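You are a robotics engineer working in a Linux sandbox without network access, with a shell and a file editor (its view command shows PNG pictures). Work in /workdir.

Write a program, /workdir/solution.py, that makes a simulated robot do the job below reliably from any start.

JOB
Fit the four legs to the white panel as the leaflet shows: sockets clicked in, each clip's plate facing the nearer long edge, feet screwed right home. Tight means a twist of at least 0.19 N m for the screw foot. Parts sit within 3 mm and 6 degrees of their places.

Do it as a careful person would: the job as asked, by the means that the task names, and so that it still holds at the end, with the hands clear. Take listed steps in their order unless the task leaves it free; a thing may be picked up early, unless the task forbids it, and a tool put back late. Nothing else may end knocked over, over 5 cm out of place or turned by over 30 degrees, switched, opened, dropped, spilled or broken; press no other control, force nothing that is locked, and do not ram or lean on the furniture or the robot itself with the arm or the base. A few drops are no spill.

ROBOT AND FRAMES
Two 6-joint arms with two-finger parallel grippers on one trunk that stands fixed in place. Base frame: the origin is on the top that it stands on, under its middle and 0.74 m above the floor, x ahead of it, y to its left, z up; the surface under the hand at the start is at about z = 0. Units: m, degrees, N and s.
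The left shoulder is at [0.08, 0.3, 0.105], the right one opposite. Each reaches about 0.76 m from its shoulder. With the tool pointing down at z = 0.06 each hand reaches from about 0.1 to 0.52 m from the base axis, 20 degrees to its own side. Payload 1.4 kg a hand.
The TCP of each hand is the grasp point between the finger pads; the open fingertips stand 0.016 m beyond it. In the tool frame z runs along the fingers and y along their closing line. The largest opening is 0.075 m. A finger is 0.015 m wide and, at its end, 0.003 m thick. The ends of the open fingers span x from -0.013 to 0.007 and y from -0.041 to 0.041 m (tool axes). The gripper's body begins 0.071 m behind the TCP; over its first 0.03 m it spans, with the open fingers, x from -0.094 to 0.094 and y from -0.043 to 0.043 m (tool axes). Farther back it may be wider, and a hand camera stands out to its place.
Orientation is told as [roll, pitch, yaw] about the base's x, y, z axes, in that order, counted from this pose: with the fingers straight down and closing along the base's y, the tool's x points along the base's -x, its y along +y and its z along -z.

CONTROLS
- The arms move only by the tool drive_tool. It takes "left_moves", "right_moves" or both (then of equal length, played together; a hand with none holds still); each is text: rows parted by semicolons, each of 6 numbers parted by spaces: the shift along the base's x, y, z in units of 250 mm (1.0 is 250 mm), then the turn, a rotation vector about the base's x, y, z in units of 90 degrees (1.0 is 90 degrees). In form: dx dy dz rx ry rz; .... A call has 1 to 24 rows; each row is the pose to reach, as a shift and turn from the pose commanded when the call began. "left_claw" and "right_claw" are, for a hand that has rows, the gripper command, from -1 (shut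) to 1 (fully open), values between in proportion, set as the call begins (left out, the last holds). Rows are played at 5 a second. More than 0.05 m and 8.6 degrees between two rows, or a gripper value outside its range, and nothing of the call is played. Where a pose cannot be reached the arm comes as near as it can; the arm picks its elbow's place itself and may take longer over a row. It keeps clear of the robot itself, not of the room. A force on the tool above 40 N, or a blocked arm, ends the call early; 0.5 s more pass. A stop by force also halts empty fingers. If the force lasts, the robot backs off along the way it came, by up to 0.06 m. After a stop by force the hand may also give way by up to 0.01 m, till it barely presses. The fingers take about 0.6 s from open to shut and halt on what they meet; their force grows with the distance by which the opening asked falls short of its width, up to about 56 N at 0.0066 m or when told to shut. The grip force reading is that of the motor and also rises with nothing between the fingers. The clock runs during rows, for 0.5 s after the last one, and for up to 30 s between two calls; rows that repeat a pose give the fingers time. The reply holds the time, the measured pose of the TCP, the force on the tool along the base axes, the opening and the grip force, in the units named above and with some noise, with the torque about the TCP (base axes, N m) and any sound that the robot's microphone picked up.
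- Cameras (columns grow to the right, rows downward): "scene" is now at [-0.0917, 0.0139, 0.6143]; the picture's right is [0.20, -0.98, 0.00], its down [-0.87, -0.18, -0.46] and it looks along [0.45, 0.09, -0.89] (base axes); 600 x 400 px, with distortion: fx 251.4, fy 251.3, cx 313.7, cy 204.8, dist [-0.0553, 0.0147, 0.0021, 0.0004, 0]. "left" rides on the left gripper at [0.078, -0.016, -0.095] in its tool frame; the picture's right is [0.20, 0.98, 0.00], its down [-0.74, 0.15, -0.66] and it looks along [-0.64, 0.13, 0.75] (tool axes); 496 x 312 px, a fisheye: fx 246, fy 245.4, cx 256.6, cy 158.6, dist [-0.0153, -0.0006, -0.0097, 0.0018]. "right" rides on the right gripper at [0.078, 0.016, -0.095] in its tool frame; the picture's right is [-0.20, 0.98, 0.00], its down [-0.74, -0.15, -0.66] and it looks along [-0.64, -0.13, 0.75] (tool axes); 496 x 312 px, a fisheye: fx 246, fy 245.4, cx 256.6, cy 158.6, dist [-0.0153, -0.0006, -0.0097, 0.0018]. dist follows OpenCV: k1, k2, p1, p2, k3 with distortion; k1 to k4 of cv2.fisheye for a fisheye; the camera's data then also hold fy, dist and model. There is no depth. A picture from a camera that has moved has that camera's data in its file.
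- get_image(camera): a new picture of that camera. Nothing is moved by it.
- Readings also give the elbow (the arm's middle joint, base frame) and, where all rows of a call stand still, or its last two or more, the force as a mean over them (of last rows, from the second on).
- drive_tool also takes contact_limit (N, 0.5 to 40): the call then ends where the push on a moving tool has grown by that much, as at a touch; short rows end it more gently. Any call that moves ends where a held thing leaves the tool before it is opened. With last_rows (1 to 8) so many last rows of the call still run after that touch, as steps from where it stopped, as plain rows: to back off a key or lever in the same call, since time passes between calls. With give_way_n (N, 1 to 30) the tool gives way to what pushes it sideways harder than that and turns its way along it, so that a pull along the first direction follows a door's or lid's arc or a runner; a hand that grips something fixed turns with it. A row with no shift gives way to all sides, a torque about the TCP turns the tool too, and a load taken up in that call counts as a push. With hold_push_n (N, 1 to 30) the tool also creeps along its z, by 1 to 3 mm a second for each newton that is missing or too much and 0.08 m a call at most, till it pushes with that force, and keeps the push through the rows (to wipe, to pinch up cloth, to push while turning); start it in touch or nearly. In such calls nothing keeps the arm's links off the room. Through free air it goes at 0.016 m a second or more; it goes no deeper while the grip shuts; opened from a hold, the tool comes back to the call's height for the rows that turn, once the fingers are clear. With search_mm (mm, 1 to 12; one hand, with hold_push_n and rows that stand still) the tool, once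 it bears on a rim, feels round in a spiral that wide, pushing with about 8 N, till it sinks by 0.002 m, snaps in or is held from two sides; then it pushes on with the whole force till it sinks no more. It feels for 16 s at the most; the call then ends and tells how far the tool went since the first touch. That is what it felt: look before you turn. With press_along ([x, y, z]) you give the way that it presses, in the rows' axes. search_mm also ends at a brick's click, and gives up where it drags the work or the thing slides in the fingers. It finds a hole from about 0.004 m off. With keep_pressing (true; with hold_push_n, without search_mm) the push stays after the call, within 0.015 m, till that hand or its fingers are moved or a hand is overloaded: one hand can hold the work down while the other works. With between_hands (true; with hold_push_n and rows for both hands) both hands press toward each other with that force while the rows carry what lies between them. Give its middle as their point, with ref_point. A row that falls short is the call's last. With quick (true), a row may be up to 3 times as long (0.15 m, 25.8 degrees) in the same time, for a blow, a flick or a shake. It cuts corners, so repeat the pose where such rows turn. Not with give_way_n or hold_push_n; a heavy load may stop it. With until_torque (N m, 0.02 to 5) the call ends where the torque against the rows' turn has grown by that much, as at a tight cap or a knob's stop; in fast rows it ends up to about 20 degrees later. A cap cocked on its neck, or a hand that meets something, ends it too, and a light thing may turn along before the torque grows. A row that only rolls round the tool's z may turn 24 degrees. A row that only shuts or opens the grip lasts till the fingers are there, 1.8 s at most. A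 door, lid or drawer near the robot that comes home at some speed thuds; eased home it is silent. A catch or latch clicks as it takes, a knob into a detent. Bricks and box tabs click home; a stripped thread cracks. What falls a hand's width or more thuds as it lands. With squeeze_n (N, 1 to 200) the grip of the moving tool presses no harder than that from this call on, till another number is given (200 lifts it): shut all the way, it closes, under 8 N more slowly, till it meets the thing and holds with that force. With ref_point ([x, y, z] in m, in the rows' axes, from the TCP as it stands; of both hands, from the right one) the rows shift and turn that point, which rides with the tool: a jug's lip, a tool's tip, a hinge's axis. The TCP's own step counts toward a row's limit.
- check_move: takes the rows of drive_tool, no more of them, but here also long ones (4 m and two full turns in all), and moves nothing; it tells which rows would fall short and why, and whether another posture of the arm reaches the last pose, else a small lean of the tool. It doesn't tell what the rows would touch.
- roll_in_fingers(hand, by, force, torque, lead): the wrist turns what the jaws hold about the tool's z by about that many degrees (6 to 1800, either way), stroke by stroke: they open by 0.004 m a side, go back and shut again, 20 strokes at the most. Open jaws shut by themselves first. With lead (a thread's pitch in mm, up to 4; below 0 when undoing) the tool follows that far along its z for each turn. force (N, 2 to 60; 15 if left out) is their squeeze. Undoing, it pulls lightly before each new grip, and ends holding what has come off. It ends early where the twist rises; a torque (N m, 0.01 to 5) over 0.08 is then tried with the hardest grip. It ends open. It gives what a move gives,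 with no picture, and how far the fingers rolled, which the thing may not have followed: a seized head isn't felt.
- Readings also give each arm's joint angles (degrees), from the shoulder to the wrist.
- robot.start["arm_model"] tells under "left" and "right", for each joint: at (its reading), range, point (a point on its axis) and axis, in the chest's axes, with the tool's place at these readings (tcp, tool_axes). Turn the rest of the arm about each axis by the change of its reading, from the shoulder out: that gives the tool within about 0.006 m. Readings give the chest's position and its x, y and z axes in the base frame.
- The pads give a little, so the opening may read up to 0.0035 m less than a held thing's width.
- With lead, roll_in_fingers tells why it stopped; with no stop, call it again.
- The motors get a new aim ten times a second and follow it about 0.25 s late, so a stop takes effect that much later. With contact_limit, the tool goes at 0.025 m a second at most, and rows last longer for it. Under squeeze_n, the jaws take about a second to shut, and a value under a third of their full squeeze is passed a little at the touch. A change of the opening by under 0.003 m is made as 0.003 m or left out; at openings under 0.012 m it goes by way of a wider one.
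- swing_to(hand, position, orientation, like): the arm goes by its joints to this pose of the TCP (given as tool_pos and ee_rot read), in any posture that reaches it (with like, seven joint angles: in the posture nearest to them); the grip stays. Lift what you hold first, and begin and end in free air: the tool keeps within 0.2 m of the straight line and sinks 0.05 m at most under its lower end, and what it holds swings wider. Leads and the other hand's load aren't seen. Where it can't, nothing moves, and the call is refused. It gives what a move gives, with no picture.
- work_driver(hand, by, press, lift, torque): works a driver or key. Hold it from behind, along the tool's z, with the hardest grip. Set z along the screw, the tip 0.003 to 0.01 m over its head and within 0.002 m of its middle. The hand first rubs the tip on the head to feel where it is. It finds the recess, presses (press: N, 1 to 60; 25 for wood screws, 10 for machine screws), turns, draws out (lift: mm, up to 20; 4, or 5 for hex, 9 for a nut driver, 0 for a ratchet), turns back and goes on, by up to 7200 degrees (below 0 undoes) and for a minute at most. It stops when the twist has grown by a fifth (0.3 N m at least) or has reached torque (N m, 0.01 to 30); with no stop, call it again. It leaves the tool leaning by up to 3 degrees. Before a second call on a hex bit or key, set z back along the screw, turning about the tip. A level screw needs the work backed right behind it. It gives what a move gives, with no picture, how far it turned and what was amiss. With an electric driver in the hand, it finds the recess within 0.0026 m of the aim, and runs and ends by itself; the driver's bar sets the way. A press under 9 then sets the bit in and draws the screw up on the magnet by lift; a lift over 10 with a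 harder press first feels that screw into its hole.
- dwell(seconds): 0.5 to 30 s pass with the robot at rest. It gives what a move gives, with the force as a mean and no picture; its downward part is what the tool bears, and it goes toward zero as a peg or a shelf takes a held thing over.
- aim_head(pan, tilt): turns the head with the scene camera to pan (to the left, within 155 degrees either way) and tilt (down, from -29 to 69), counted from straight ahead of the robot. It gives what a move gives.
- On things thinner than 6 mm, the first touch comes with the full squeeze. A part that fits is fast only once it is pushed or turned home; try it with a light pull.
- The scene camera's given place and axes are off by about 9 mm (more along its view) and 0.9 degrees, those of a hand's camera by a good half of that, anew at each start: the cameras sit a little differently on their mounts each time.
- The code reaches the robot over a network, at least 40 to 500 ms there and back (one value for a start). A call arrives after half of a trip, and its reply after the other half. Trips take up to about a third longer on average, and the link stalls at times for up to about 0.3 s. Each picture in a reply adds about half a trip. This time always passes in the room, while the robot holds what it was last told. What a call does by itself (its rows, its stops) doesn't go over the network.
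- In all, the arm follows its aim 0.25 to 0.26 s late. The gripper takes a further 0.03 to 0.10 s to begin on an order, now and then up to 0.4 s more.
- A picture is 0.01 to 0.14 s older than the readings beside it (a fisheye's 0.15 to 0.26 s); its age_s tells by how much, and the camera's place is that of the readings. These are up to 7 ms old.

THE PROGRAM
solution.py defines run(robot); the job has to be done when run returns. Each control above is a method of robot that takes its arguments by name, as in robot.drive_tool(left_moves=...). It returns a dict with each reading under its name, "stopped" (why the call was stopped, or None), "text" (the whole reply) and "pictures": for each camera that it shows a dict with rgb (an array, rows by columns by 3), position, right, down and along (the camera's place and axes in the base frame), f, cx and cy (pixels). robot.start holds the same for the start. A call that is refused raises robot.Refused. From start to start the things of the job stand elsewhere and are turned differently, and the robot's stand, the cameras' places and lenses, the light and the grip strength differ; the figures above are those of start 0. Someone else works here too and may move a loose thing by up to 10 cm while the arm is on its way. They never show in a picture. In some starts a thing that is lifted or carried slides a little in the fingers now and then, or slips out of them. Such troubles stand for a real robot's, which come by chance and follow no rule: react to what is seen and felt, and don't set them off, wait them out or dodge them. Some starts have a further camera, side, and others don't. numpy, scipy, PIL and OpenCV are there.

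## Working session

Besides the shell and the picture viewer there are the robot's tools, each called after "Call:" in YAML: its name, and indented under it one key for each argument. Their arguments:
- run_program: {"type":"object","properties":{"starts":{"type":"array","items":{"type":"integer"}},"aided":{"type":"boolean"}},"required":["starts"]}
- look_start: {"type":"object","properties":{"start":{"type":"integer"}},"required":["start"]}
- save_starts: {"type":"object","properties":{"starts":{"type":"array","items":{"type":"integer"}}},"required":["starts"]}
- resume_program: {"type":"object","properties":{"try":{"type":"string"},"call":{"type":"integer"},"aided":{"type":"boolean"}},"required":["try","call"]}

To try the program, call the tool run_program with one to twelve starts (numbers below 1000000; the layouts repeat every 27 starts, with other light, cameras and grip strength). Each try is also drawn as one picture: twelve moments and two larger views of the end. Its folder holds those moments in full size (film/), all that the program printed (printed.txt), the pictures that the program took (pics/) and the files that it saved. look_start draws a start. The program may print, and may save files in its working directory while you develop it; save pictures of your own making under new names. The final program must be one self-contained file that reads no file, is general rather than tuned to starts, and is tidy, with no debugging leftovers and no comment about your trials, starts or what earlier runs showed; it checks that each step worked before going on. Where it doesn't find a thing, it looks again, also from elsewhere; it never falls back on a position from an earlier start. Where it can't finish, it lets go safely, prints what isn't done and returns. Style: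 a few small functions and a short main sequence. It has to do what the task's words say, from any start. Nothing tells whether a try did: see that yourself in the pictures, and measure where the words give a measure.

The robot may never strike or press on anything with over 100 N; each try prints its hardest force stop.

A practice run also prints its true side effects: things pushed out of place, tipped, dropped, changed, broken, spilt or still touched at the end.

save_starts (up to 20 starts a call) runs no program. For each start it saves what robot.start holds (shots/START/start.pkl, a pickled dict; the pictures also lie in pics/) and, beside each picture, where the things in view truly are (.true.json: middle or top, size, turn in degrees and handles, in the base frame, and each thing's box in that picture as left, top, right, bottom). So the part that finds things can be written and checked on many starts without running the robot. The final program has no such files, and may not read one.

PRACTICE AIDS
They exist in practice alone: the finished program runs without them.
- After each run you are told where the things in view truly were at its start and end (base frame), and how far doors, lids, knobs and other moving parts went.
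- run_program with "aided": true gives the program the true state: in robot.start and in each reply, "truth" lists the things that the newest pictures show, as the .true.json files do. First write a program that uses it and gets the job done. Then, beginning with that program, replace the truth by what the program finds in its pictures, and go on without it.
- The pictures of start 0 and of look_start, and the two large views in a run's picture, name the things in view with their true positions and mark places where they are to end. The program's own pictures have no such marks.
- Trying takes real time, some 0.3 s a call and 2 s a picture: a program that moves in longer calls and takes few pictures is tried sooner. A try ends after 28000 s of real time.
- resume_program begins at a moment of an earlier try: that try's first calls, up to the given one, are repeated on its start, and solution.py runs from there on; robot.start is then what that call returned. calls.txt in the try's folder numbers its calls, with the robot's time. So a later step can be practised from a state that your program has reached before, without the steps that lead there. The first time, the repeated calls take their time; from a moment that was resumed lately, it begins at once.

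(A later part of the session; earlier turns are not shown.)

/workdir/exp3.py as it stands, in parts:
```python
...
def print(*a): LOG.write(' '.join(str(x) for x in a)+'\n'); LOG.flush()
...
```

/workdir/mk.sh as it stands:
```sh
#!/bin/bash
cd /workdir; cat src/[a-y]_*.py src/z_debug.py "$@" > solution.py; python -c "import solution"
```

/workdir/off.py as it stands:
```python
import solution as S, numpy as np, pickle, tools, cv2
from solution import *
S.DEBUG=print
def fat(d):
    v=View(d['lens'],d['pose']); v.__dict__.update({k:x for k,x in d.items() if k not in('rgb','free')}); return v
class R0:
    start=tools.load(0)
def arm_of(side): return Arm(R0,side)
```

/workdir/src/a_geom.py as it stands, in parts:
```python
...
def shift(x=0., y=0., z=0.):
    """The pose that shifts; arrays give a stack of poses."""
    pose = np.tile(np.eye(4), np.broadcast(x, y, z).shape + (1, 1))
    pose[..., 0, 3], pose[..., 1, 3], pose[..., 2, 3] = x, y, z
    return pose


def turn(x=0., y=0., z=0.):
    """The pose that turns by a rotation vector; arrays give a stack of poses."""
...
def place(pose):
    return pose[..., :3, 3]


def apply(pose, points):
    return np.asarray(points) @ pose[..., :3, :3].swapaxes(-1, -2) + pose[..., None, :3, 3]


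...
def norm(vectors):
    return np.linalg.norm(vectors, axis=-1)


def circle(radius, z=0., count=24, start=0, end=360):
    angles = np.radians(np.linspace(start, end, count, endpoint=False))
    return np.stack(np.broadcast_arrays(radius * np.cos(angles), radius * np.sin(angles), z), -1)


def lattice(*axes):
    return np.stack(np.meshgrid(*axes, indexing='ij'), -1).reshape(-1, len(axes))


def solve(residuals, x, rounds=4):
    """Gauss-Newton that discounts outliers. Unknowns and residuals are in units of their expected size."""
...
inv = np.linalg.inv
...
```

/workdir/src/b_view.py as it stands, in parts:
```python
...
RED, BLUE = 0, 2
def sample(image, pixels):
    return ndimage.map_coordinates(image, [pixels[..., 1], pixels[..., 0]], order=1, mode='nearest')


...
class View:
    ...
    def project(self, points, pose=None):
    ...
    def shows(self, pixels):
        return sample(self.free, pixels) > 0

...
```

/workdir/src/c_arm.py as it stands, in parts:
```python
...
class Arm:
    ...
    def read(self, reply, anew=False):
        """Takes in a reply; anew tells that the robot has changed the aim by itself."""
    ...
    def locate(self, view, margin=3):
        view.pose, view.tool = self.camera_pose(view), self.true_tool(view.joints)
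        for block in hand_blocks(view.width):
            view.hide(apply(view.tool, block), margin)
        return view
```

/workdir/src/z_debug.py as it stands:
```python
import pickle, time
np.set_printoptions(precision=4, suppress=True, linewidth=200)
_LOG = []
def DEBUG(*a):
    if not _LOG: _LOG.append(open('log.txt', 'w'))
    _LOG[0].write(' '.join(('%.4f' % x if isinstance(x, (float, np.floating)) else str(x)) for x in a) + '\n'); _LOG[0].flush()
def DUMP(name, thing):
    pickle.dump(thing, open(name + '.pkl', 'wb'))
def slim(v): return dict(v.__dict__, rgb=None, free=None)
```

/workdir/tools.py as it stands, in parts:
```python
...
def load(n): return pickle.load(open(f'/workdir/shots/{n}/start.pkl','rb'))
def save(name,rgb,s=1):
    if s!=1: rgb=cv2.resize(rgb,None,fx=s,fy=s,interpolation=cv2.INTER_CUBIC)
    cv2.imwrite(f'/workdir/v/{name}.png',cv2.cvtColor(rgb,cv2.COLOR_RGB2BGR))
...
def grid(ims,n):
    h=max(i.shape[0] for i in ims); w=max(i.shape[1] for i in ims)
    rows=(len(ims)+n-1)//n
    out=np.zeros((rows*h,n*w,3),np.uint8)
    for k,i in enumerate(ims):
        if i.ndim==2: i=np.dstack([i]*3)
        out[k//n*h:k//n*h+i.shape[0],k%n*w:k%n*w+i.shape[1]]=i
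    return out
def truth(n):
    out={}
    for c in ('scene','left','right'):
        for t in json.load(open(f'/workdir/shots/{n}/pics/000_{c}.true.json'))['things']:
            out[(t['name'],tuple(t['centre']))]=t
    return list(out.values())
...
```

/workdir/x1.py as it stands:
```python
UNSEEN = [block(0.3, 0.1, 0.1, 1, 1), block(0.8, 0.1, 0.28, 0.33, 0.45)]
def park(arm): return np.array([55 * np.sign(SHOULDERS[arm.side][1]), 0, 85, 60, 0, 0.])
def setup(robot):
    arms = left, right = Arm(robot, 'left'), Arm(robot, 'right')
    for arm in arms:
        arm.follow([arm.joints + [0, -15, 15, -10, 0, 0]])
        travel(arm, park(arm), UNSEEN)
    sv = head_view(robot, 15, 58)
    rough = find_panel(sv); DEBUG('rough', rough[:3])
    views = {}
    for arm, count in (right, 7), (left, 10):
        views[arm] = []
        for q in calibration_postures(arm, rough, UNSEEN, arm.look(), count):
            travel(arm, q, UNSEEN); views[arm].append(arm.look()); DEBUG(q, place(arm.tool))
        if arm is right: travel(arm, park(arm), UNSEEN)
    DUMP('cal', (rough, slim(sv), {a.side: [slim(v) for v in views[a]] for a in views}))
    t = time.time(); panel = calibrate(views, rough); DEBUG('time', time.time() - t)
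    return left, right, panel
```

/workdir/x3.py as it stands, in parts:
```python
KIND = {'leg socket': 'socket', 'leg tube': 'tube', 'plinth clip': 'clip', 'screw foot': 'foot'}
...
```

```bash
cd /workdir; cat >> off.py <<'E'
def data(run):
    D=pickle.load(open(f'runs/{run}/data.pkl','rb')); A={}
    for h,c in D['cal'].items():
        a=A[h]=arm_of(h); a.offsets,a.sag,a.base,a.mount=c
    D['arms']=A
    for k in('close','survey'):
        D[k]=[A[d['who']].locate(fat(d)) if d['who'] in A else fat(d) for d in D[k]]
    return D
def crop(v,c,r=55,s=2,im=None):
    u=v.project([c])[0]; im=v.lens['rgb'] if im is None else im
    M=np.array([[s,0,s*(r-u[0])],[0,s,s*(r-u[1])]]); return cv2.warpAffine(im,M,(2*r*s,2*r*s),flags=cv2.INTER_CUBIC), (lambda uv: uv*s+M[:,2])
def gam(im,g=0.55): return np.uint8(255*(im/255.)**g)
E
python - <<'E'
from off import *
ims=[]
for run in ('009_start0','009_start12'):
    D=data(run)
    for v in D['close']:
        if 'socket' in v.truth['name']: ims.append(gam(crop(v,v.truth['centre'],50,3)[0]))
tools.save('a',tools.grid(ims,6))
ims=[]
D=data('009_start12')
for v in D['close']:
    if 'socket' not in v.truth['name']: ims.append(gam(crop(v,np.array(v.truth['centre'])+[0,0,0.02*('tube' in v.truth['name'])],55,2)[0],0.7))
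tools.save('b',tools.grid(ims,9))
E
```

```text
(no output)
```

View /workdir/v/a.png

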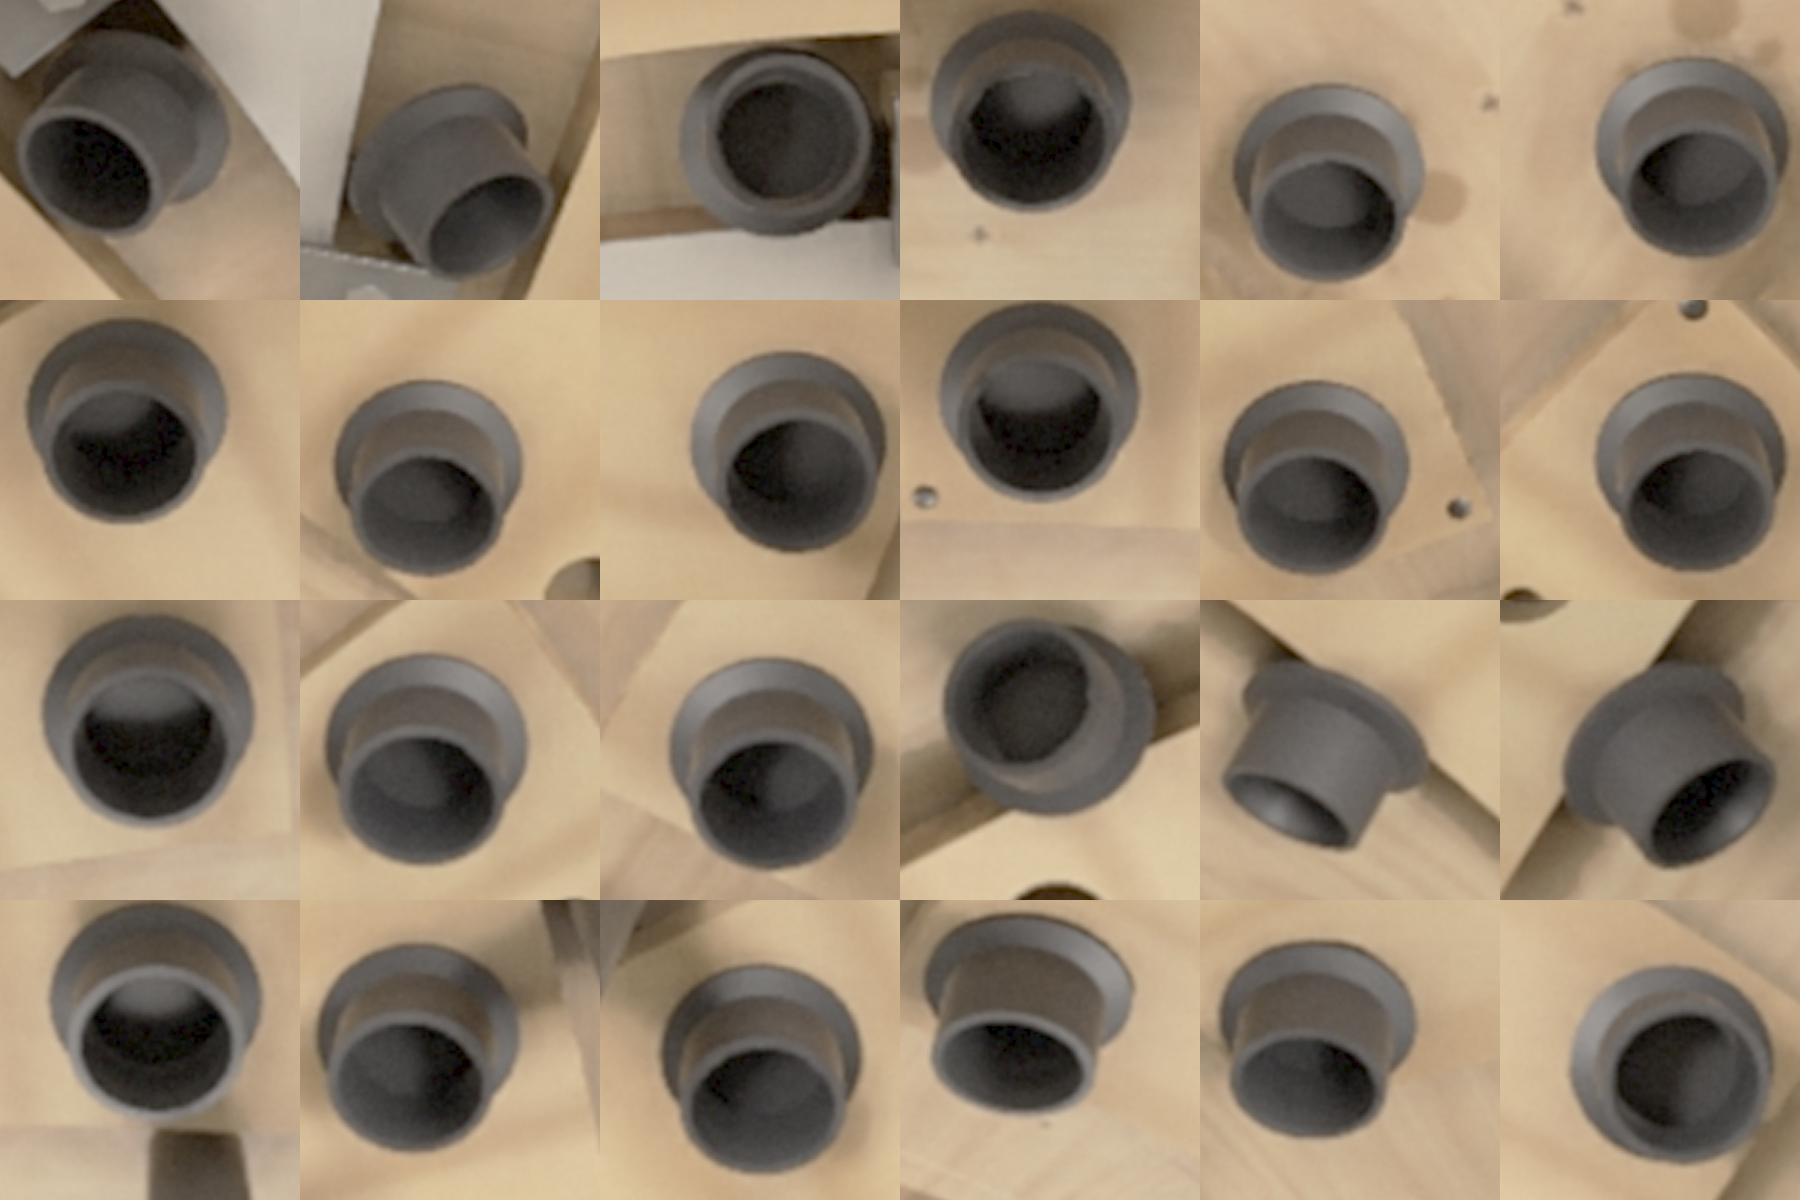

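View /workdir/v/b.png

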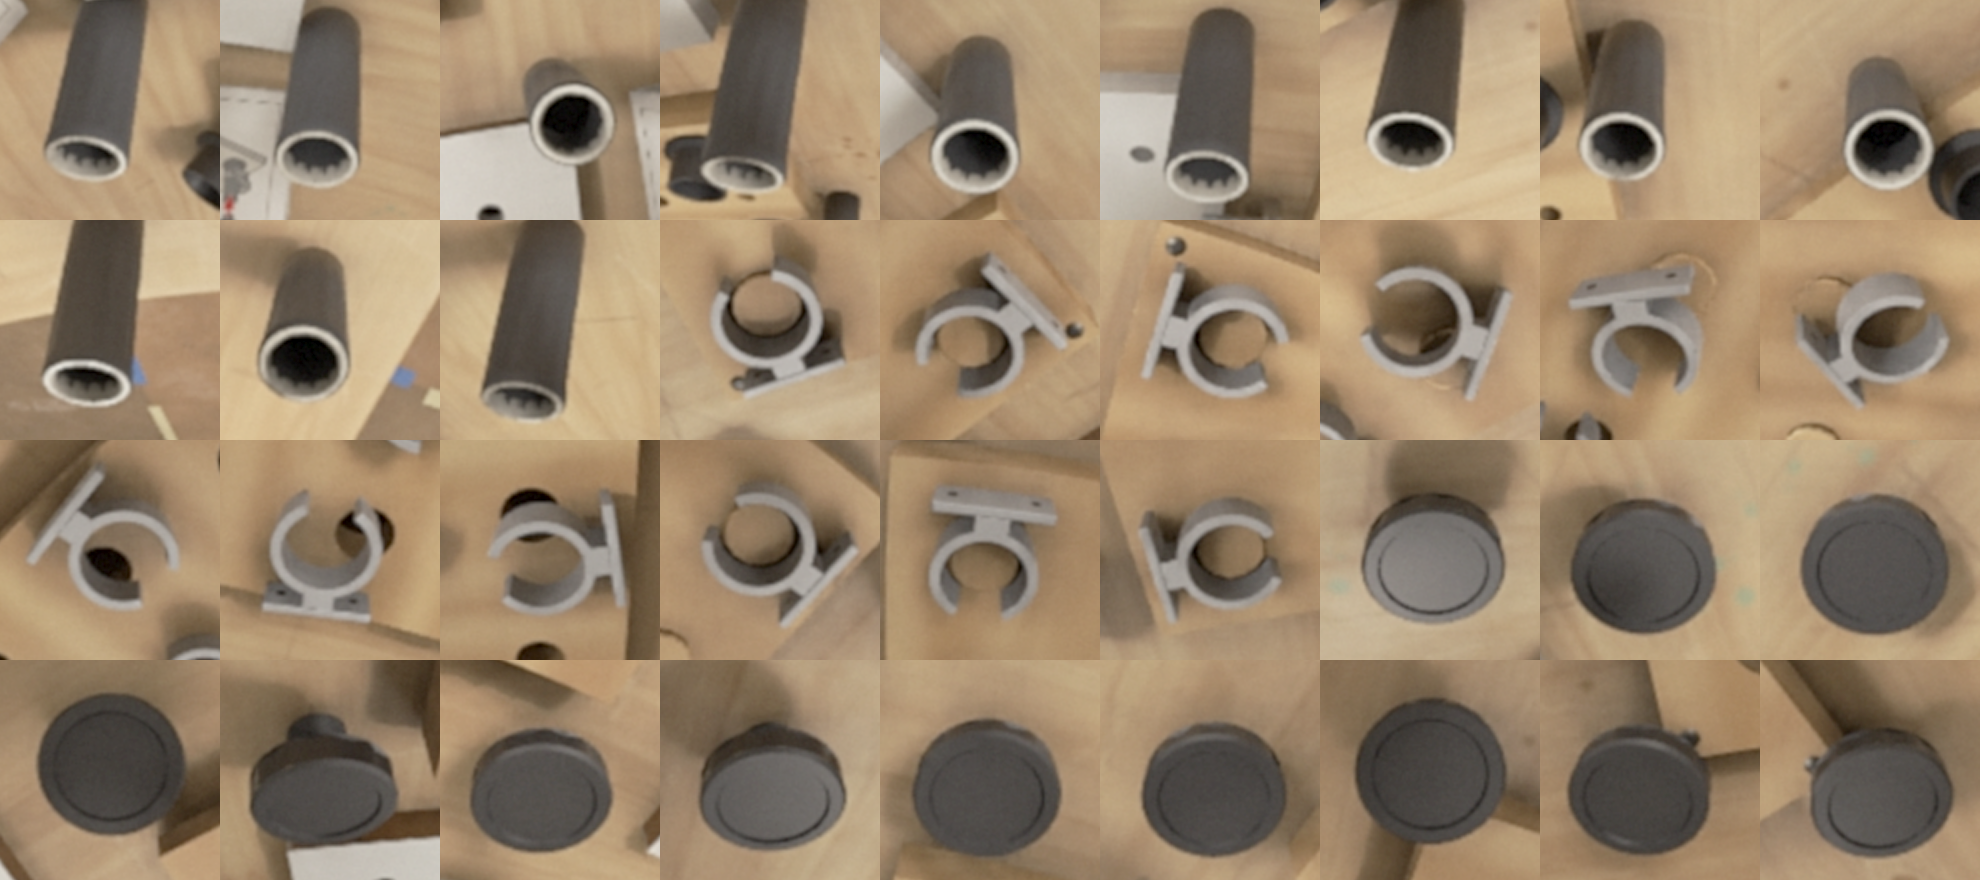

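```bash
cd /workdir; cat > src/f_parts.py <<'E'
# ---------------------------------------------------------------- the parts and their outlines

# A part's frame has its origin in the middle of its lower end and z along its axis; a clip's plate faces +x.
PROFILES = {'socket': [[(0.007, 0), (0.007, 0.012)], [(0.027, 0.012), (0.027, 0.014)], [(0.02, 0.014), (0.02, 0.04)]],
            'tube': [[(0.016, 0), (0.016, 0.095)]],
            'foot': [[(0.011, 0), (0.011, 0.024)], [(0.0255, 0.024), (0.0255, 0.037)]]}  # convex pieces: (radius, z)
HEIGHT = {'socket': 0.04, 'tube': 0.095, 'clip': 0.018, 'foot': 0.038}
CLIP = [0.0165, 0.0205, 0.006, 0.027, 0.030, 0.022]
RING = [0.013]


def sides(corners, spacing=0.004):
    """Points along a line of corners, and its direction at each."""
    pairs = [(a + part * (b - a), (b - a) / norm(b - a)) for a, b in zip(corners, corners[1:])
             for count in [max(1, round(norm(b - a) / spacing))] for part in (np.arange(count) + 0.5) / count]
    return np.array(pairs).swapaxes(0, 1)


def silhouette(kind, eye):
    """The outline of a round part as seen from a point in its frame."""
    sight = ([0, 0, HEIGHT[kind] / 2] - eye) / norm([0, 0, HEIGHT[kind] / 2] - eye)
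    across = np.linalg.svd([sight])[2][1:].T

    def flat(points):
        return np.float32((points - eye) @ across / ((points - eye) @ sight)[:, None])

    pieces = [np.vstack([circle(radius, z, 40) for radius, z in piece]) for piece in PROFILES[kind]]
    hulls = [piece[cv2.convexHull(flat(piece), returnPoints=False).ravel()] for piece in pieces]
    outline = []
    for hull in hulls:
        points, along = sides(np.vstack([hull, hull[:1]]))
        outwards = np.cross(along, points - eye)
        outwards *= np.sign(((points - hull.mean(0)) * outwards).sum(1))[:, None] / norm(outwards)[:, None]
        others = [flat(other) for other in hulls if other is not hull]
        bare = [all(cv2.pointPolygonTest(other, spot, False) < 0 for other in others) for spot in flat(points).tolist()]
        outline.append(np.array([points, outwards, along])[:, bare])
    return np.concatenate(outline, 1)


def outline(kind, eye):
    """Points where a part shows an edge, the ways to its brighter side, and the ways along it."""
    top = HEIGHT[kind]
    if kind == 'clip':
        inner, outer, neck, back, front, half = CLIP
        corners = np.vstack([circle(inner, top, 14, 0, 158), circle(outer, top, 14, 147, 12),
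                             [[x, y, top] for x, y in [(outer, neck), (back, neck), (back, half), (front, half), (front, 0)]]])
        points, along = sides(corners)
        half = np.array([points, np.cross(along, [0, 0, 1]), along])
        return np.concatenate([half, half * [1, -1, 1]], 1)
    edges = silhouette(kind, eye)
    if kind == 'tube':
        rim = circle(1, 0, 24)
        inner = np.array([RING[0] * rim + [0, 0, top], rim, np.cross(rim, [0, 0, 1])])
        outer = np.array([0.016 * rim + [0, 0, top], -rim, np.cross(rim, [0, 0, 1])])
        edges = np.concatenate([edges[:, edges[0, :, 2] < top - 0.002], inner, outer[:, rim @ eye > 0.03]], 1)
    return edges


def outline_in(view, kind, pose):
    points, outwards, along = outline(kind, place(inv(pose) @ view.pose))
    return points, outwards @ pose[:3, :3].T, along @ pose[:3, :3].T


def channel_of(kind):
    return BLUE if kind == 'clip' else RED


def contrast(views, kind, pose, slides, blur=2.5):
    """How well the views show the part's outline at the pose, for each of some slides of it."""
    total, count = 0, 0
    for view in views:
        points, outwards, _ = outline_in(view, kind, pose)
        points = apply(pose, points)
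        pixels = view.project(points)
        normals = view.project(points + 1e-4 * outwards) - pixels
        normals *= blur / (norm(normals)[:, None] + 1e-12)
        pixels = view.project(points + slides[:, None])
        light, dark = (sample(view.rgb[..., channel_of(kind)], pixels + side * normals) + 10 for side in (1, -1))
        seen = view.shows(pixels + normals) & view.shows(pixels - normals)
        total = total + (np.clip(np.log(light / dark) / (0.35 if kind == 'clip' else 0.6), -1, 1) * seen).sum(1)
        count = count + 0.7 * seen.sum(1) + 0.3 * len(points)
    return total / count


def refine(views, kind, pose, freedom, reaches=(6, 3, 2)):
    """Fits the part's outline to the edges in the views; freedom holds the expected shifts and turns."""
    middle = shift(z=HEIGHT[kind] / 2)
    free = np.nonzero(freedom)[0]

    def moved(x):
        change = np.zeros(6)
        change[free] = x * np.array(freedom)[free]
        return shift(*change[:3]) @ pose @ middle @ turn(*change[3:]) @ inv(middle)

    def residuals(x):
        now = moved(x)
        return np.concatenate([((view.project(apply(now, points)) - found) * normals).sum(1)
                               for view, points, found, normals in marks]) / (0.35 * reach)

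    x = np.zeros(len(free))
    for reach in reaches:
        marks, now, count = [], moved(x), 0
        for view in views:
            points, outwards, along = outline_in(view, kind, now)
            found, normals, rise = view.edges(apply(now, points), outwards, along, reach, channel_of(kind))
            marks.append((view, points[rise > 4], found[rise > 4], normals[rise > 4]))
            count += 0.7 * view.shows(found).sum() + 0.3 * len(points)
        x = solve(residuals, x, 3)
    return moved(x), (1 / (1 + residuals(x) ** 2)).sum() / count


def find_part(views, kind, near, reach=0.02):
    """The pose of a part that lies near a point, and how much of its outline the views bear out."""
    steps = np.arange(-reach, reach + 1e-6, 0.0025 if kind == 'clip' else 0.004)
    slides = lattice(steps, steps, [0] if kind == 'clip' else [-0.006, 0.006])
    turns = {'socket': [np.eye(4)] + [turn(*33 * way) for way in circle(1, count=8)],
             'clip': turn(z=np.arange(0, 360, 12))}.get(kind, [np.eye(4)])
    guesses = []
    for turned in turns:
        pose = shift(*near) @ turned @ shift(z=-HEIGHT[kind] / 2)
        scores = contrast(views, kind, pose, slides)
        guesses.append((scores.max(), shift(*slides[scores.argmax()]) @ pose))
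    guesses.sort(key=lambda guess: -guess[0])
    freedom = [0.005] * 3 + {'socket': [8, 8, 0], 'tube': [1, 1, 0], 'clip': [3, 3, 8], 'foot': [3, 3, 0]}[kind]
    return max((refine(views, kind, pose, freedom, (5, 4, 3, 2)) for _, pose in guesses[:3]), key=lambda fit: fit[1])


E
./mk.sh x1.py x3.py x4.py; cat >> off.py <<'E'
def tilt_of(P): return np.degrees(np.arccos(np.clip(P[2,2],-1,1)))
def centre_of(kind,P): return apply(P,[[0.0065*(kind=='clip'),0,HEIGHT[kind]/2]])[0]
def drawfit(v,kind,P,r=55,s=2):
    im,f=crop(v,centre_of(kind,P),r,s); im=gam(im,0.7)
    pts=outline_in(v,kind,P)[0]
    for u in f(v.project(apply(P,pts))): cv2.circle(im,tuple(np.int32(u.round())),1,(255,0,0),-1)
    return im
def groups(D):
    G={}
    for v in D['close']: G.setdefault(tuple(v.truth['centre']),[]).append(v)
    return [(KIND[g[0].truth['name']],g[0].truth,g) for g in G.values()]
E
cat > t8.py <<'E'
from off import *
import sys,time
ims=[]; out=[]
for run in sys.argv[1:]:
    D=data(run)
    for kind,t,vs in groups(D):
        c=np.array(t['centre']); t0=time.time()
        P,sc=find_part(vs,kind,c); dt=time.time()-t0
        one=[refine([v],kind,P,[0.01]*3+[5,5,5*(kind=='clip')]) for v in vs]; out.append((kind,vs,[o[0] for o in one],P))
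        print(run[4:],'%-6s'%kind,c[:2],'%.2f'%sc,((centre_of(kind,P)-c)*1000).round(1),'tilt %d/%.0f'%(t['tilt'],tilt_of(P)),'%.1fs'%dt,*[((centre_of(kind,p)-centre_of(kind,P))*1000).round(0).astype(int) for p,s in one],np.round([s for p,s in one],2),
          '%.0f'%((np.degrees(np.arctan2(P[1,0],P[0,0]))+90-t['yaw']+180)%360-180) if kind=='clip' else '')
        ims.append(drawfit(vs[0],kind,one[0][0]))
tools.save('a',tools.grid(ims,8))
E
python t8.py 009_start0 009_start12
```

```text
start0 tube   [0.125 0.189] 0.26 [9.6 4.7 0.1] tilt 0/1 0.0s [ 5 -1 -5] [ 1 -3 -5] [ 3 -3 -8] [0.86 0.88 0.44] 
start0 tube   [0.393 0.677] 0.50 [14.4  1.9 -1.9] tilt 0/1 0.0s [ 3  5 -5] [ 5  0 -3] [  0   0 -12] [0.7  0.84 0.45] 
start0 tube   [0.189 0.696] 0.61 [14.7  5.1  0.1] tilt 0/0 0.0s [ 1  4 -7] [ 5  2 -5] [  1   0 -11] [0.84 0.88 0.64] 
start0 tube   [0.482 0.544] 0.51 [13.4  1.1 -1.2] tilt 0/0 0.0s [ 0  5 -5] [ 5  3 -6] [  0   0 -15] [0.79 0.89 0.6 ] 
start0 socket [0.293 0.329] 0.37 [ 9.3  1.  -0.3] tilt 29/25 0.3s [ 2 -1  6] [ 0  1 -1] [1 4 6] [0.4  0.47 0.51] 
start0 socket [0.169 0.42 ] 0.76 [10.7  4.8 -0.1] tilt 0/1 0.3s [0 1 1] [0 0 0] [0 0 1] [0.96 0.92 0.94] 
start0 socket [0.357 0.473] 0.80 [10.5  1.5 -0.5] tilt 0/0 0.3s [0 0 0] [ 1  0 -1] [0 0 0] [0.97 0.96 0.96] 
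start0 socket [0.265 0.62 ] 0.79 [12.9  3.2 -0.9] tilt 0/1 0.3s [0 0 1] [ 0  1 -1] [ 0 -1  0] [0.95 0.96 0.94] 
start0 clip   [ 0.259 -0.095] 0.72 [5.1 2.2 1.6] tilt 0/0 0.5s [-1  1 -2] [ 1  0 -2] [ 0 -1 -3] [0.85 0.85 0.85] -1
start0 clip   [ 0.262 -0.171] 0.64 [3.9 2.1 2.6] tilt 0/1 0.5s [-1  1 -4] [ 1  1 -4] [ 0 -2 -4] [0.85 0.82 0.84] -1
start0 clip   [ 0.259 -0.245] 0.66 [3.6 1.5 2.5] tilt 0/1 0.5s [-1  1 -3] [ 1  0 -3] [ 0 -2 -3] [0.84 0.82 0.85] -1
start0 clip   [ 0.287 -0.333] 0.62 [ 2.4 -0.2  2.7] tilt 9/10 0.5s [ 0  1 -1] [ 2  0 -4] [ 0 -1 -2] [0.8  0.8  0.82] -2
start0 foot   [ 0.409 -0.085] 0.63 [5.1 0.1 3.2] tilt 8/10 0.0s [ 0  0 -1] [0 1 0] [ 1  0 -1] [0.84 0.86 0.8 ] 
start0 foot   [ 0.209 -0.016] 0.69 [5.4 3.9 1.8] tilt 0/2 0.1s [0 0 0] [ 0 -1  0] [0 1 1] [0.85 0.9  0.84] 
start0 foot   [ 0.435 -0.28 ] 0.61 [ 2.7 -1.3  3.4] tilt 0/4 0.0s [ 0  1 -2] [0 0 0] [ 0  0 -1] [0.64 0.82 0.63] 
start0 foot   [ 0.369 -0.441] 0.76 [ 1.6 -0.9  3.9] tilt 0/2 0.0s [0 0 0] [ 0  0 -1] [ 0 -1  0] [0.93 0.9  0.94] 
start12 tube   [0.449 0.416] 0.55 [ 5.9 -2.4 -3.3] tilt 0/1 0.0s [ 2  6 -5] [ 5  0 -6] [  0  -1 -10] [0.75 0.86 0.65] 
start12 tube   [0.185 0.393] 0.35 [ 7.8  1.2 -4.6] tilt 0/2 0.1s [ 2  5 -2] [ 2  3 -3] [ 5 -1  1] [0.49 0.68 0.88] 
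start12 tube   [0.201 0.629] 0.41 [ 8.7  0.6 -2.8] tilt 0/1 0.0s [-4  3 -3] [ 2  5 -8] [  3  -2 -10] [0.8  0.64 0.66] 
start12 tube   [0.014 0.474] 0.54 [8.3 3.7 2.1] tilt 0/1 0.0s [-4  2 -3] [ 0  2 -5] [ 2  4 -2] [0.8  0.82 0.85] 
start12 socket [0.265 0.495] 0.77 [ 7.1 -0.9 -1.9] tilt 0/1 0.3s [0 0 1] [0 0 0] [0 0 0] [0.96 0.94 0.93] 
start12 socket [0.414 0.542] 0.58 [ 7.6 -2.7 -6.7] tilt 35/37 0.3s [1 0 2] [ 2  1 -3] [ 1 -1 -3] [0.73 0.73 0.67] 
start12 socket [0.265 0.645] 0.62 [ 9.  -1.1 -5.8] tilt 0/3 0.3s [0 0 1] [0 0 0] [0 0 1] [0.86 0.96 0.95] 
start12 socket [0.363 0.727] 0.68 [ 9.5 -1.6 -8.6] tilt 0/2 0.3s [-1  1 -1] [ 2  1 -2] [0 0 2] [0.79 0.82 0.88] 
start12 clip   [0.259 0.005] 0.69 [ 2.8 -1.4  0.3] tilt 0/1 0.5s [-1  0 -1] [0 0 0] [0 0 0] [0.85 0.79 0.84] -0
start12 clip   [ 0.286 -0.074] 0.66 [ 2.5 -1.7  0.7] tilt 11/10 0.5s [-1  0 -1] [-1  0  1] [ 1  0 -1] [0.84 0.82 0.84] 0
start12 clip   [ 0.365 -0.084] 0.72 [ 2.1 -2.1  1. ] tilt 0/1 0.5s [ 0  0 -1] [0 0 0] [ 0 -1 -1] [0.84 0.83 0.82] -0
start12 clip   [ 0.259 -0.22 ] 0.73 [ 0.9 -1.9  1.6] tilt 0/1 0.5s [ 0  0 -1] [ 0  0 -1] [0 0 0] [0.85 0.83 0.84] -1
start12 foot   [0.142 0.07 ] 0.60 [2.5 0.  0.5] tilt 0/1 0.1s [ 2 -1  2] [ 0 -1  1] [-1  2  2] [0.95 0.9  0.91] 
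start12 foot   [0.437 0.036] 0.58 [ 3.5 -3.1  1.4] tilt 0/1 0.0s [ 0 -1  0] [ 0 -1  1] [ 0  1 -1] [0.88 0.65 0.77] 
start12 foot   [ 0.172 -0.235] 0.63 [ 1.  -1.   2.9] tilt 0/2 0.0s [-1  0  0] [-1 -1  1] [0 1 1] [0.78 0.87 0.9 ] 
start12 foot   [ 0.402 -0.272] 0.61 [ 0.7 -3.2  2.2] tilt 8/8 0.0s [ 0 -1  2] [-1  1  1] [1 1 2] [0.92 0.84 0.81] 
```

View /workdir/v/a.png

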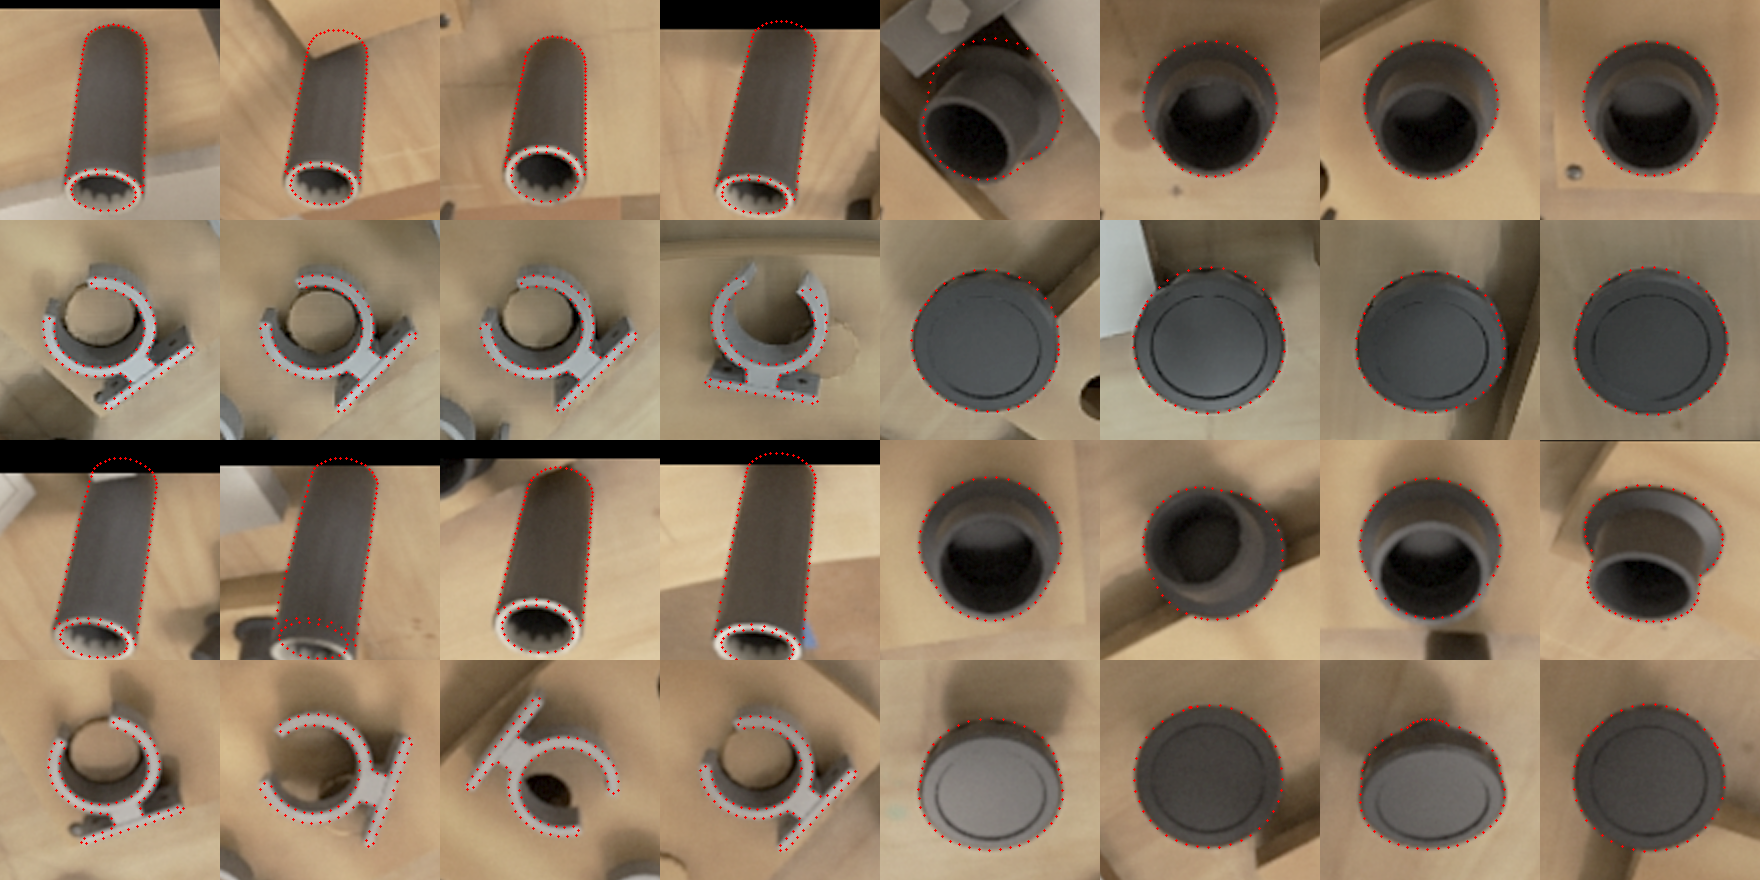

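```bash
cd /workdir; python - <<'E'
def rep(f,a,b):
    s=open(f).read(); assert a in s,(f,a); open(f,'w').write(s.replace(a,b))
rep('src/f_parts.py',"""    if kind == 'tube':
        rim = circle(1, 0, 24)
        inner = np.array([RING[0] * rim + [0, 0, top], rim, np.cross(rim, [0, 0, 1])])
        outer = np.array([0.016 * rim + [0, 0, top], -rim, np.cross(rim, [0, 0, 1])])
        edges = np.concatenate([edges[:, edges[0, :, 2] < top - 0.002], inner, outer[:, rim @ eye > 0.03]], 1)
    return edges
""","""    if kind == 'foot':
        return edges
    rim = circle(1, 0, 24)
    mouth = np.array([MOUTH[kind] * rim + [0, 0, top], rim, np.cross(rim, [0, 0, 1])])
    if kind == 'tube':  # its top is a bright ring
        ring = np.array([RING[0] * rim + [0, 0, top], -rim, np.cross(rim, [0, 0, 1])])
        edges = np.concatenate([edges[:, edges[0, :, 2] < top - 0.002], ring[:, rim @ eye > 0.03]], 1)
    return np.concatenate([edges, mouth], 1)
""")
rep('src/f_parts.py',"RING = [0.013]","RING = [0.015]\nMOUTH = {'socket': 0.0165, 'tube': 0.012}")
rep('src/f_parts.py',"[[(0.016, 0), (0.016, 0.095)]]","[[(0.015, 0), (0.015, 0.095)]]")
E
./mk.sh x1.py x3.py x4.py; cat > t9.py <<'E'
from off import *
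import sys
G=[g for run in ('009_start0','009_start12','009_start1','009_start5') for g in groups(data(run))]
def setp(kind,p):
    p=np.array(p)/1000
    if kind=='socket': S.PROFILES[kind]=[[(0.007,0),(0.007,0.012)],[(p[0],p[1]),(p[0],p[2])],[(p[3],p[2]),(p[3],0.04)]]; S.MOUTH[kind]=p[4]
    if kind=='tube': S.PROFILES[kind]=[[(p[0],0.095-p[1]),(p[0],0.095)]]; S.MOUTH[kind]=p[2]; S.RING[0]=p[3]
    if kind=='foot': S.PROFILES[kind]=[[(p[0],p[5]),(p[0],p[1])],[(p[2],p[1]),(p[2],p[3]),(p[4],0.038)]]
    if kind=='clip': S.CLIP[:]=p
for kind,p in (('socket',[27,12,14,20,16.5]),('tube',[15,95,12,15]),('foot',[11,24,25.5,36,24,0]),('clip',[16.5,20.5,6,27,30,22])):
    setp(kind,p); items=[(vs,)+find_part(vs,kind,np.array(t['centre'])+[.005,0,0]) for k,t,vs in G if k==kind]
    print(kind,np.round([i[2] for i in items],2)); items=[i for i in items if i[2]>0.5]
    def score(p):
        setp(kind,p); return np.mean([refine(vs,kind,P,[0.005]*3+[3,3,3*(kind=='clip')],(3,1.5))[1] for vs,P,s in items])
    best=score(p)
    for step in (1,.5,.5,.25):
        for i in range(len(p)):
            for d in (step,-step):
                while True:
                    q=list(p); q[i]+=d; s=score(q)
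                    if s>best+0.002: best,p=s,q
                    else: break
    print(kind,p,best)
E
time python t9.py
```

```text
socket [0.42 0.63 0.66 0.64 0.63 0.52 0.58 0.57 0.44 0.52 0.44 0.51 0.44 0.62 0.62 0.47]
socket [27, 13.5, 15.5, 19.75, 16.75] 0.5924955618200922
tube [0.3  0.53 0.6  0.45 0.53 0.63 0.54 0.55 0.54 0.54 0.53 0.54 0.53 0.35 0.63 0.6 ]
tube [15.75, 92, 12.25, 15] 0.6037970146866812
foot [0.66 0.73 0.65 0.8  0.59 0.65 0.64 0.64 0.38 0.49 0.33 0.65 0.11 0.65 0.6  0.63]
foot [11, 24, 25.5, 36, 23, 0] 0.5860392595193608
clip [0.72 0.64 0.66 0.62 0.69 0.66 0.72 0.73 0.41 0.5  0.39 0.36 0.74 0.73 0.74 0.67]
clip [16.5, 20.5, 6, 26.25, 30, 21.5] 0.646277689440341
real	0m53.956s
user	0m53.497s
sys	0m0.612s
```

```bash
cd /workdir; python - <<'E'
def rep(f,a,b):
    s=open(f).read(); assert a in s,(f,a); open(f,'w').write(s.replace(a,b))
rep('src/f_parts.py',"change[free] = x * np.array(freedom)[free]","change[free] = x[:len(free)] * np.array(freedom)[free]")
rep('src/f_parts.py',"""        now = moved(x)
        return np.concatenate([((view.project(apply(now, points)) - found) * normals).sum(1)
                               for view, points, found, normals in marks]) / (0.35 * reach)

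    x = np.zeros(len(free))
""","""        now, slips = moved(x), np.r_[x[len(free):], 0, 0].reshape(-1, 2) * 0.7
        return np.concatenate([((view.project(apply(now, points)) + slip - found) * normals).sum(1)
                               for slip, (view, points, found, normals) in zip(slips, marks)]) / (0.35 * reach)

    x = np.zeros(len(free) + 2 * len(views) - 2)  # all views but the last may be a little off
""")
rep('src/f_parts.py',"""        for view in views:
            points, outwards, along = outline_in(view, kind, now)
            found, normals, rise = view.edges(apply(now, points), outwards, along, reach, channel_of(kind))
""","""        for view in views:
            points, outwards, along = outline_in(view, kind, now)
            found, normals, rise = view.edges(apply(now, points), outwards, along, reach + (view is not views[-1]),
                                              channel_of(kind))
""")
E
./mk.sh x1.py x3.py x4.py; sed -i 's/(3,1.5)/(3,2,1.5)/' t9.py; python t9.py; grep -A3 ^cal runs/009*/log.txt | cut -c1-200
```

```text
socket [0.35 0.69 0.71 0.68 0.68 0.55 0.63 0.6  0.6  0.65 0.65 0.61 0.44 0.67 0.66 0.55]
socket [26.75, 12.5, 16, 19.5, 17.0] 0.6900906006509884
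tube [0.52 0.53 0.66 0.66 0.61 0.64 0.62 0.65 0.62 0.56 0.63 0.65 0.58 0.36 0.7  0.71]
tube [15.75, 94, 12.25, 15.25] 0.714177501754324
foot [0.83 0.82 0.68 0.92 0.81 0.75 0.8  0.8  0.64 0.69 0.83 0.77 0.13 0.78 0.77 0.84]
foot [10.5, 24, 25.75, 35.5, 23, 0] 0.7549740768549249
clip [0.81 0.76 0.79 0.75 0.82 0.82 0.81 0.84 0.61 0.65 0.68 0.72 0.83 0.84 0.84 0.82]
clip [16.5, 20.5, 6, 26.25, 30, 21.75] 0.7605338119569625
runs/009_start0/log.txt:cal 0.2836 2320 [0.3429 0.1516 0.018 ] -0.9457 [[-0.6  0.3  1.  -0.1 -0.3  0.7 -0.  -1.8 -0.3 -0.7  1.3  0.4 -0.1  1.2 -1.3  0.4  1.1 -0.5 -0.5 -1.2]
runs/009_start0/log.txt- [-0.6 -0.6  0.9 -1.5 -1.3  1.1  1.6 -0.9 -0.9 -1.3  1.  -2.4  0.8 -0.8  0.2 -0.5 -0.8  1.1 -0.6 -1.5]] [0.1758 0.1383 0.7667 1.4102 0.0746 0.0586 0.2794 0.2519]
runs/009_start0/log.txt-time 3.1445
--
runs/009_start1/log.txt:cal 0.2343 2219 [0.2891 0.2016 0.018 ] 0.5157 [[-0.   0.4 -1.2 -0.8 -0.4  0.3 -0.  -0.3 -1.  -0.8 -0.2 -2.7 -1.   1.   0.4 -0.4 -0.4  0.4 -1.2 -1. ]
runs/009_start1/log.txt- [ 0.2 -0.2 -1.1 -0.7 -0.5 -0.4  0.6  0.6 -2.7 -0.1  0.  -0.7 -0.9  0.1  1.3 -0.3 -0.3  0.   0.3 -1. ]] [0.1411 0.2328 0.2343 0.1423 1.1582 0.233  0.6517 0.6411]
runs/009_start1/log.txt-time 3.1200
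--
runs/009_start12/log.txt:cal 0.2897 2394 [0.3404 0.2486 0.018 ] -0.5112 [[ 0.1  1.1  0.3 -0.2  0.9  0.  -0.1 -0.8 -2.1  0.9 -0.4 -1.  -0.2 -0.3  0.7  0.1 -0.1  0.6 -0.6 -1.7]
runs/009_start12/log.txt- [-0.4 -1.   1.5 -1.3 -0.   0.3  1.9 -1.4 -1.1 -0.1 -0.8  0.  -1.  -0.6 -0.  -0.3  0.1  0.9  0.2 -0.5]] [0.4202 0.0149 0.0025 0.2638 0.3888 0.9566 0.6379 0.6478]
runs/009_start12/log.txt-time 3.1711
--
runs/009_start5/log.txt:cal 0.2159 2346 [0.2852 0.1017 0.018 ] 0.7423 [[ 0.2  0.4  0.3 -0.8 -0.5  0.1  0.2 -1.1 -1.6 -0.4 -0.2 -0.6 -1.3 -0.1 -1.1 -0.3 -0.6 -0.2 -0.8 -1.8]
runs/009_start5/log.txt- [ 0.7  0.4 -0.4  0.5  0.3 -0.3  0.7 -0.9 -0.7 -0.7 -0.  -1.8  0.1 -0.3  0.3  0.4  0.3 -1.4  0.1 -1.2]] [0.4253 0.5541 0.631  0.273  0.7437 0.1722 0.2511 0.6881]
runs/009_start5/log.txt-time 3.0741
```

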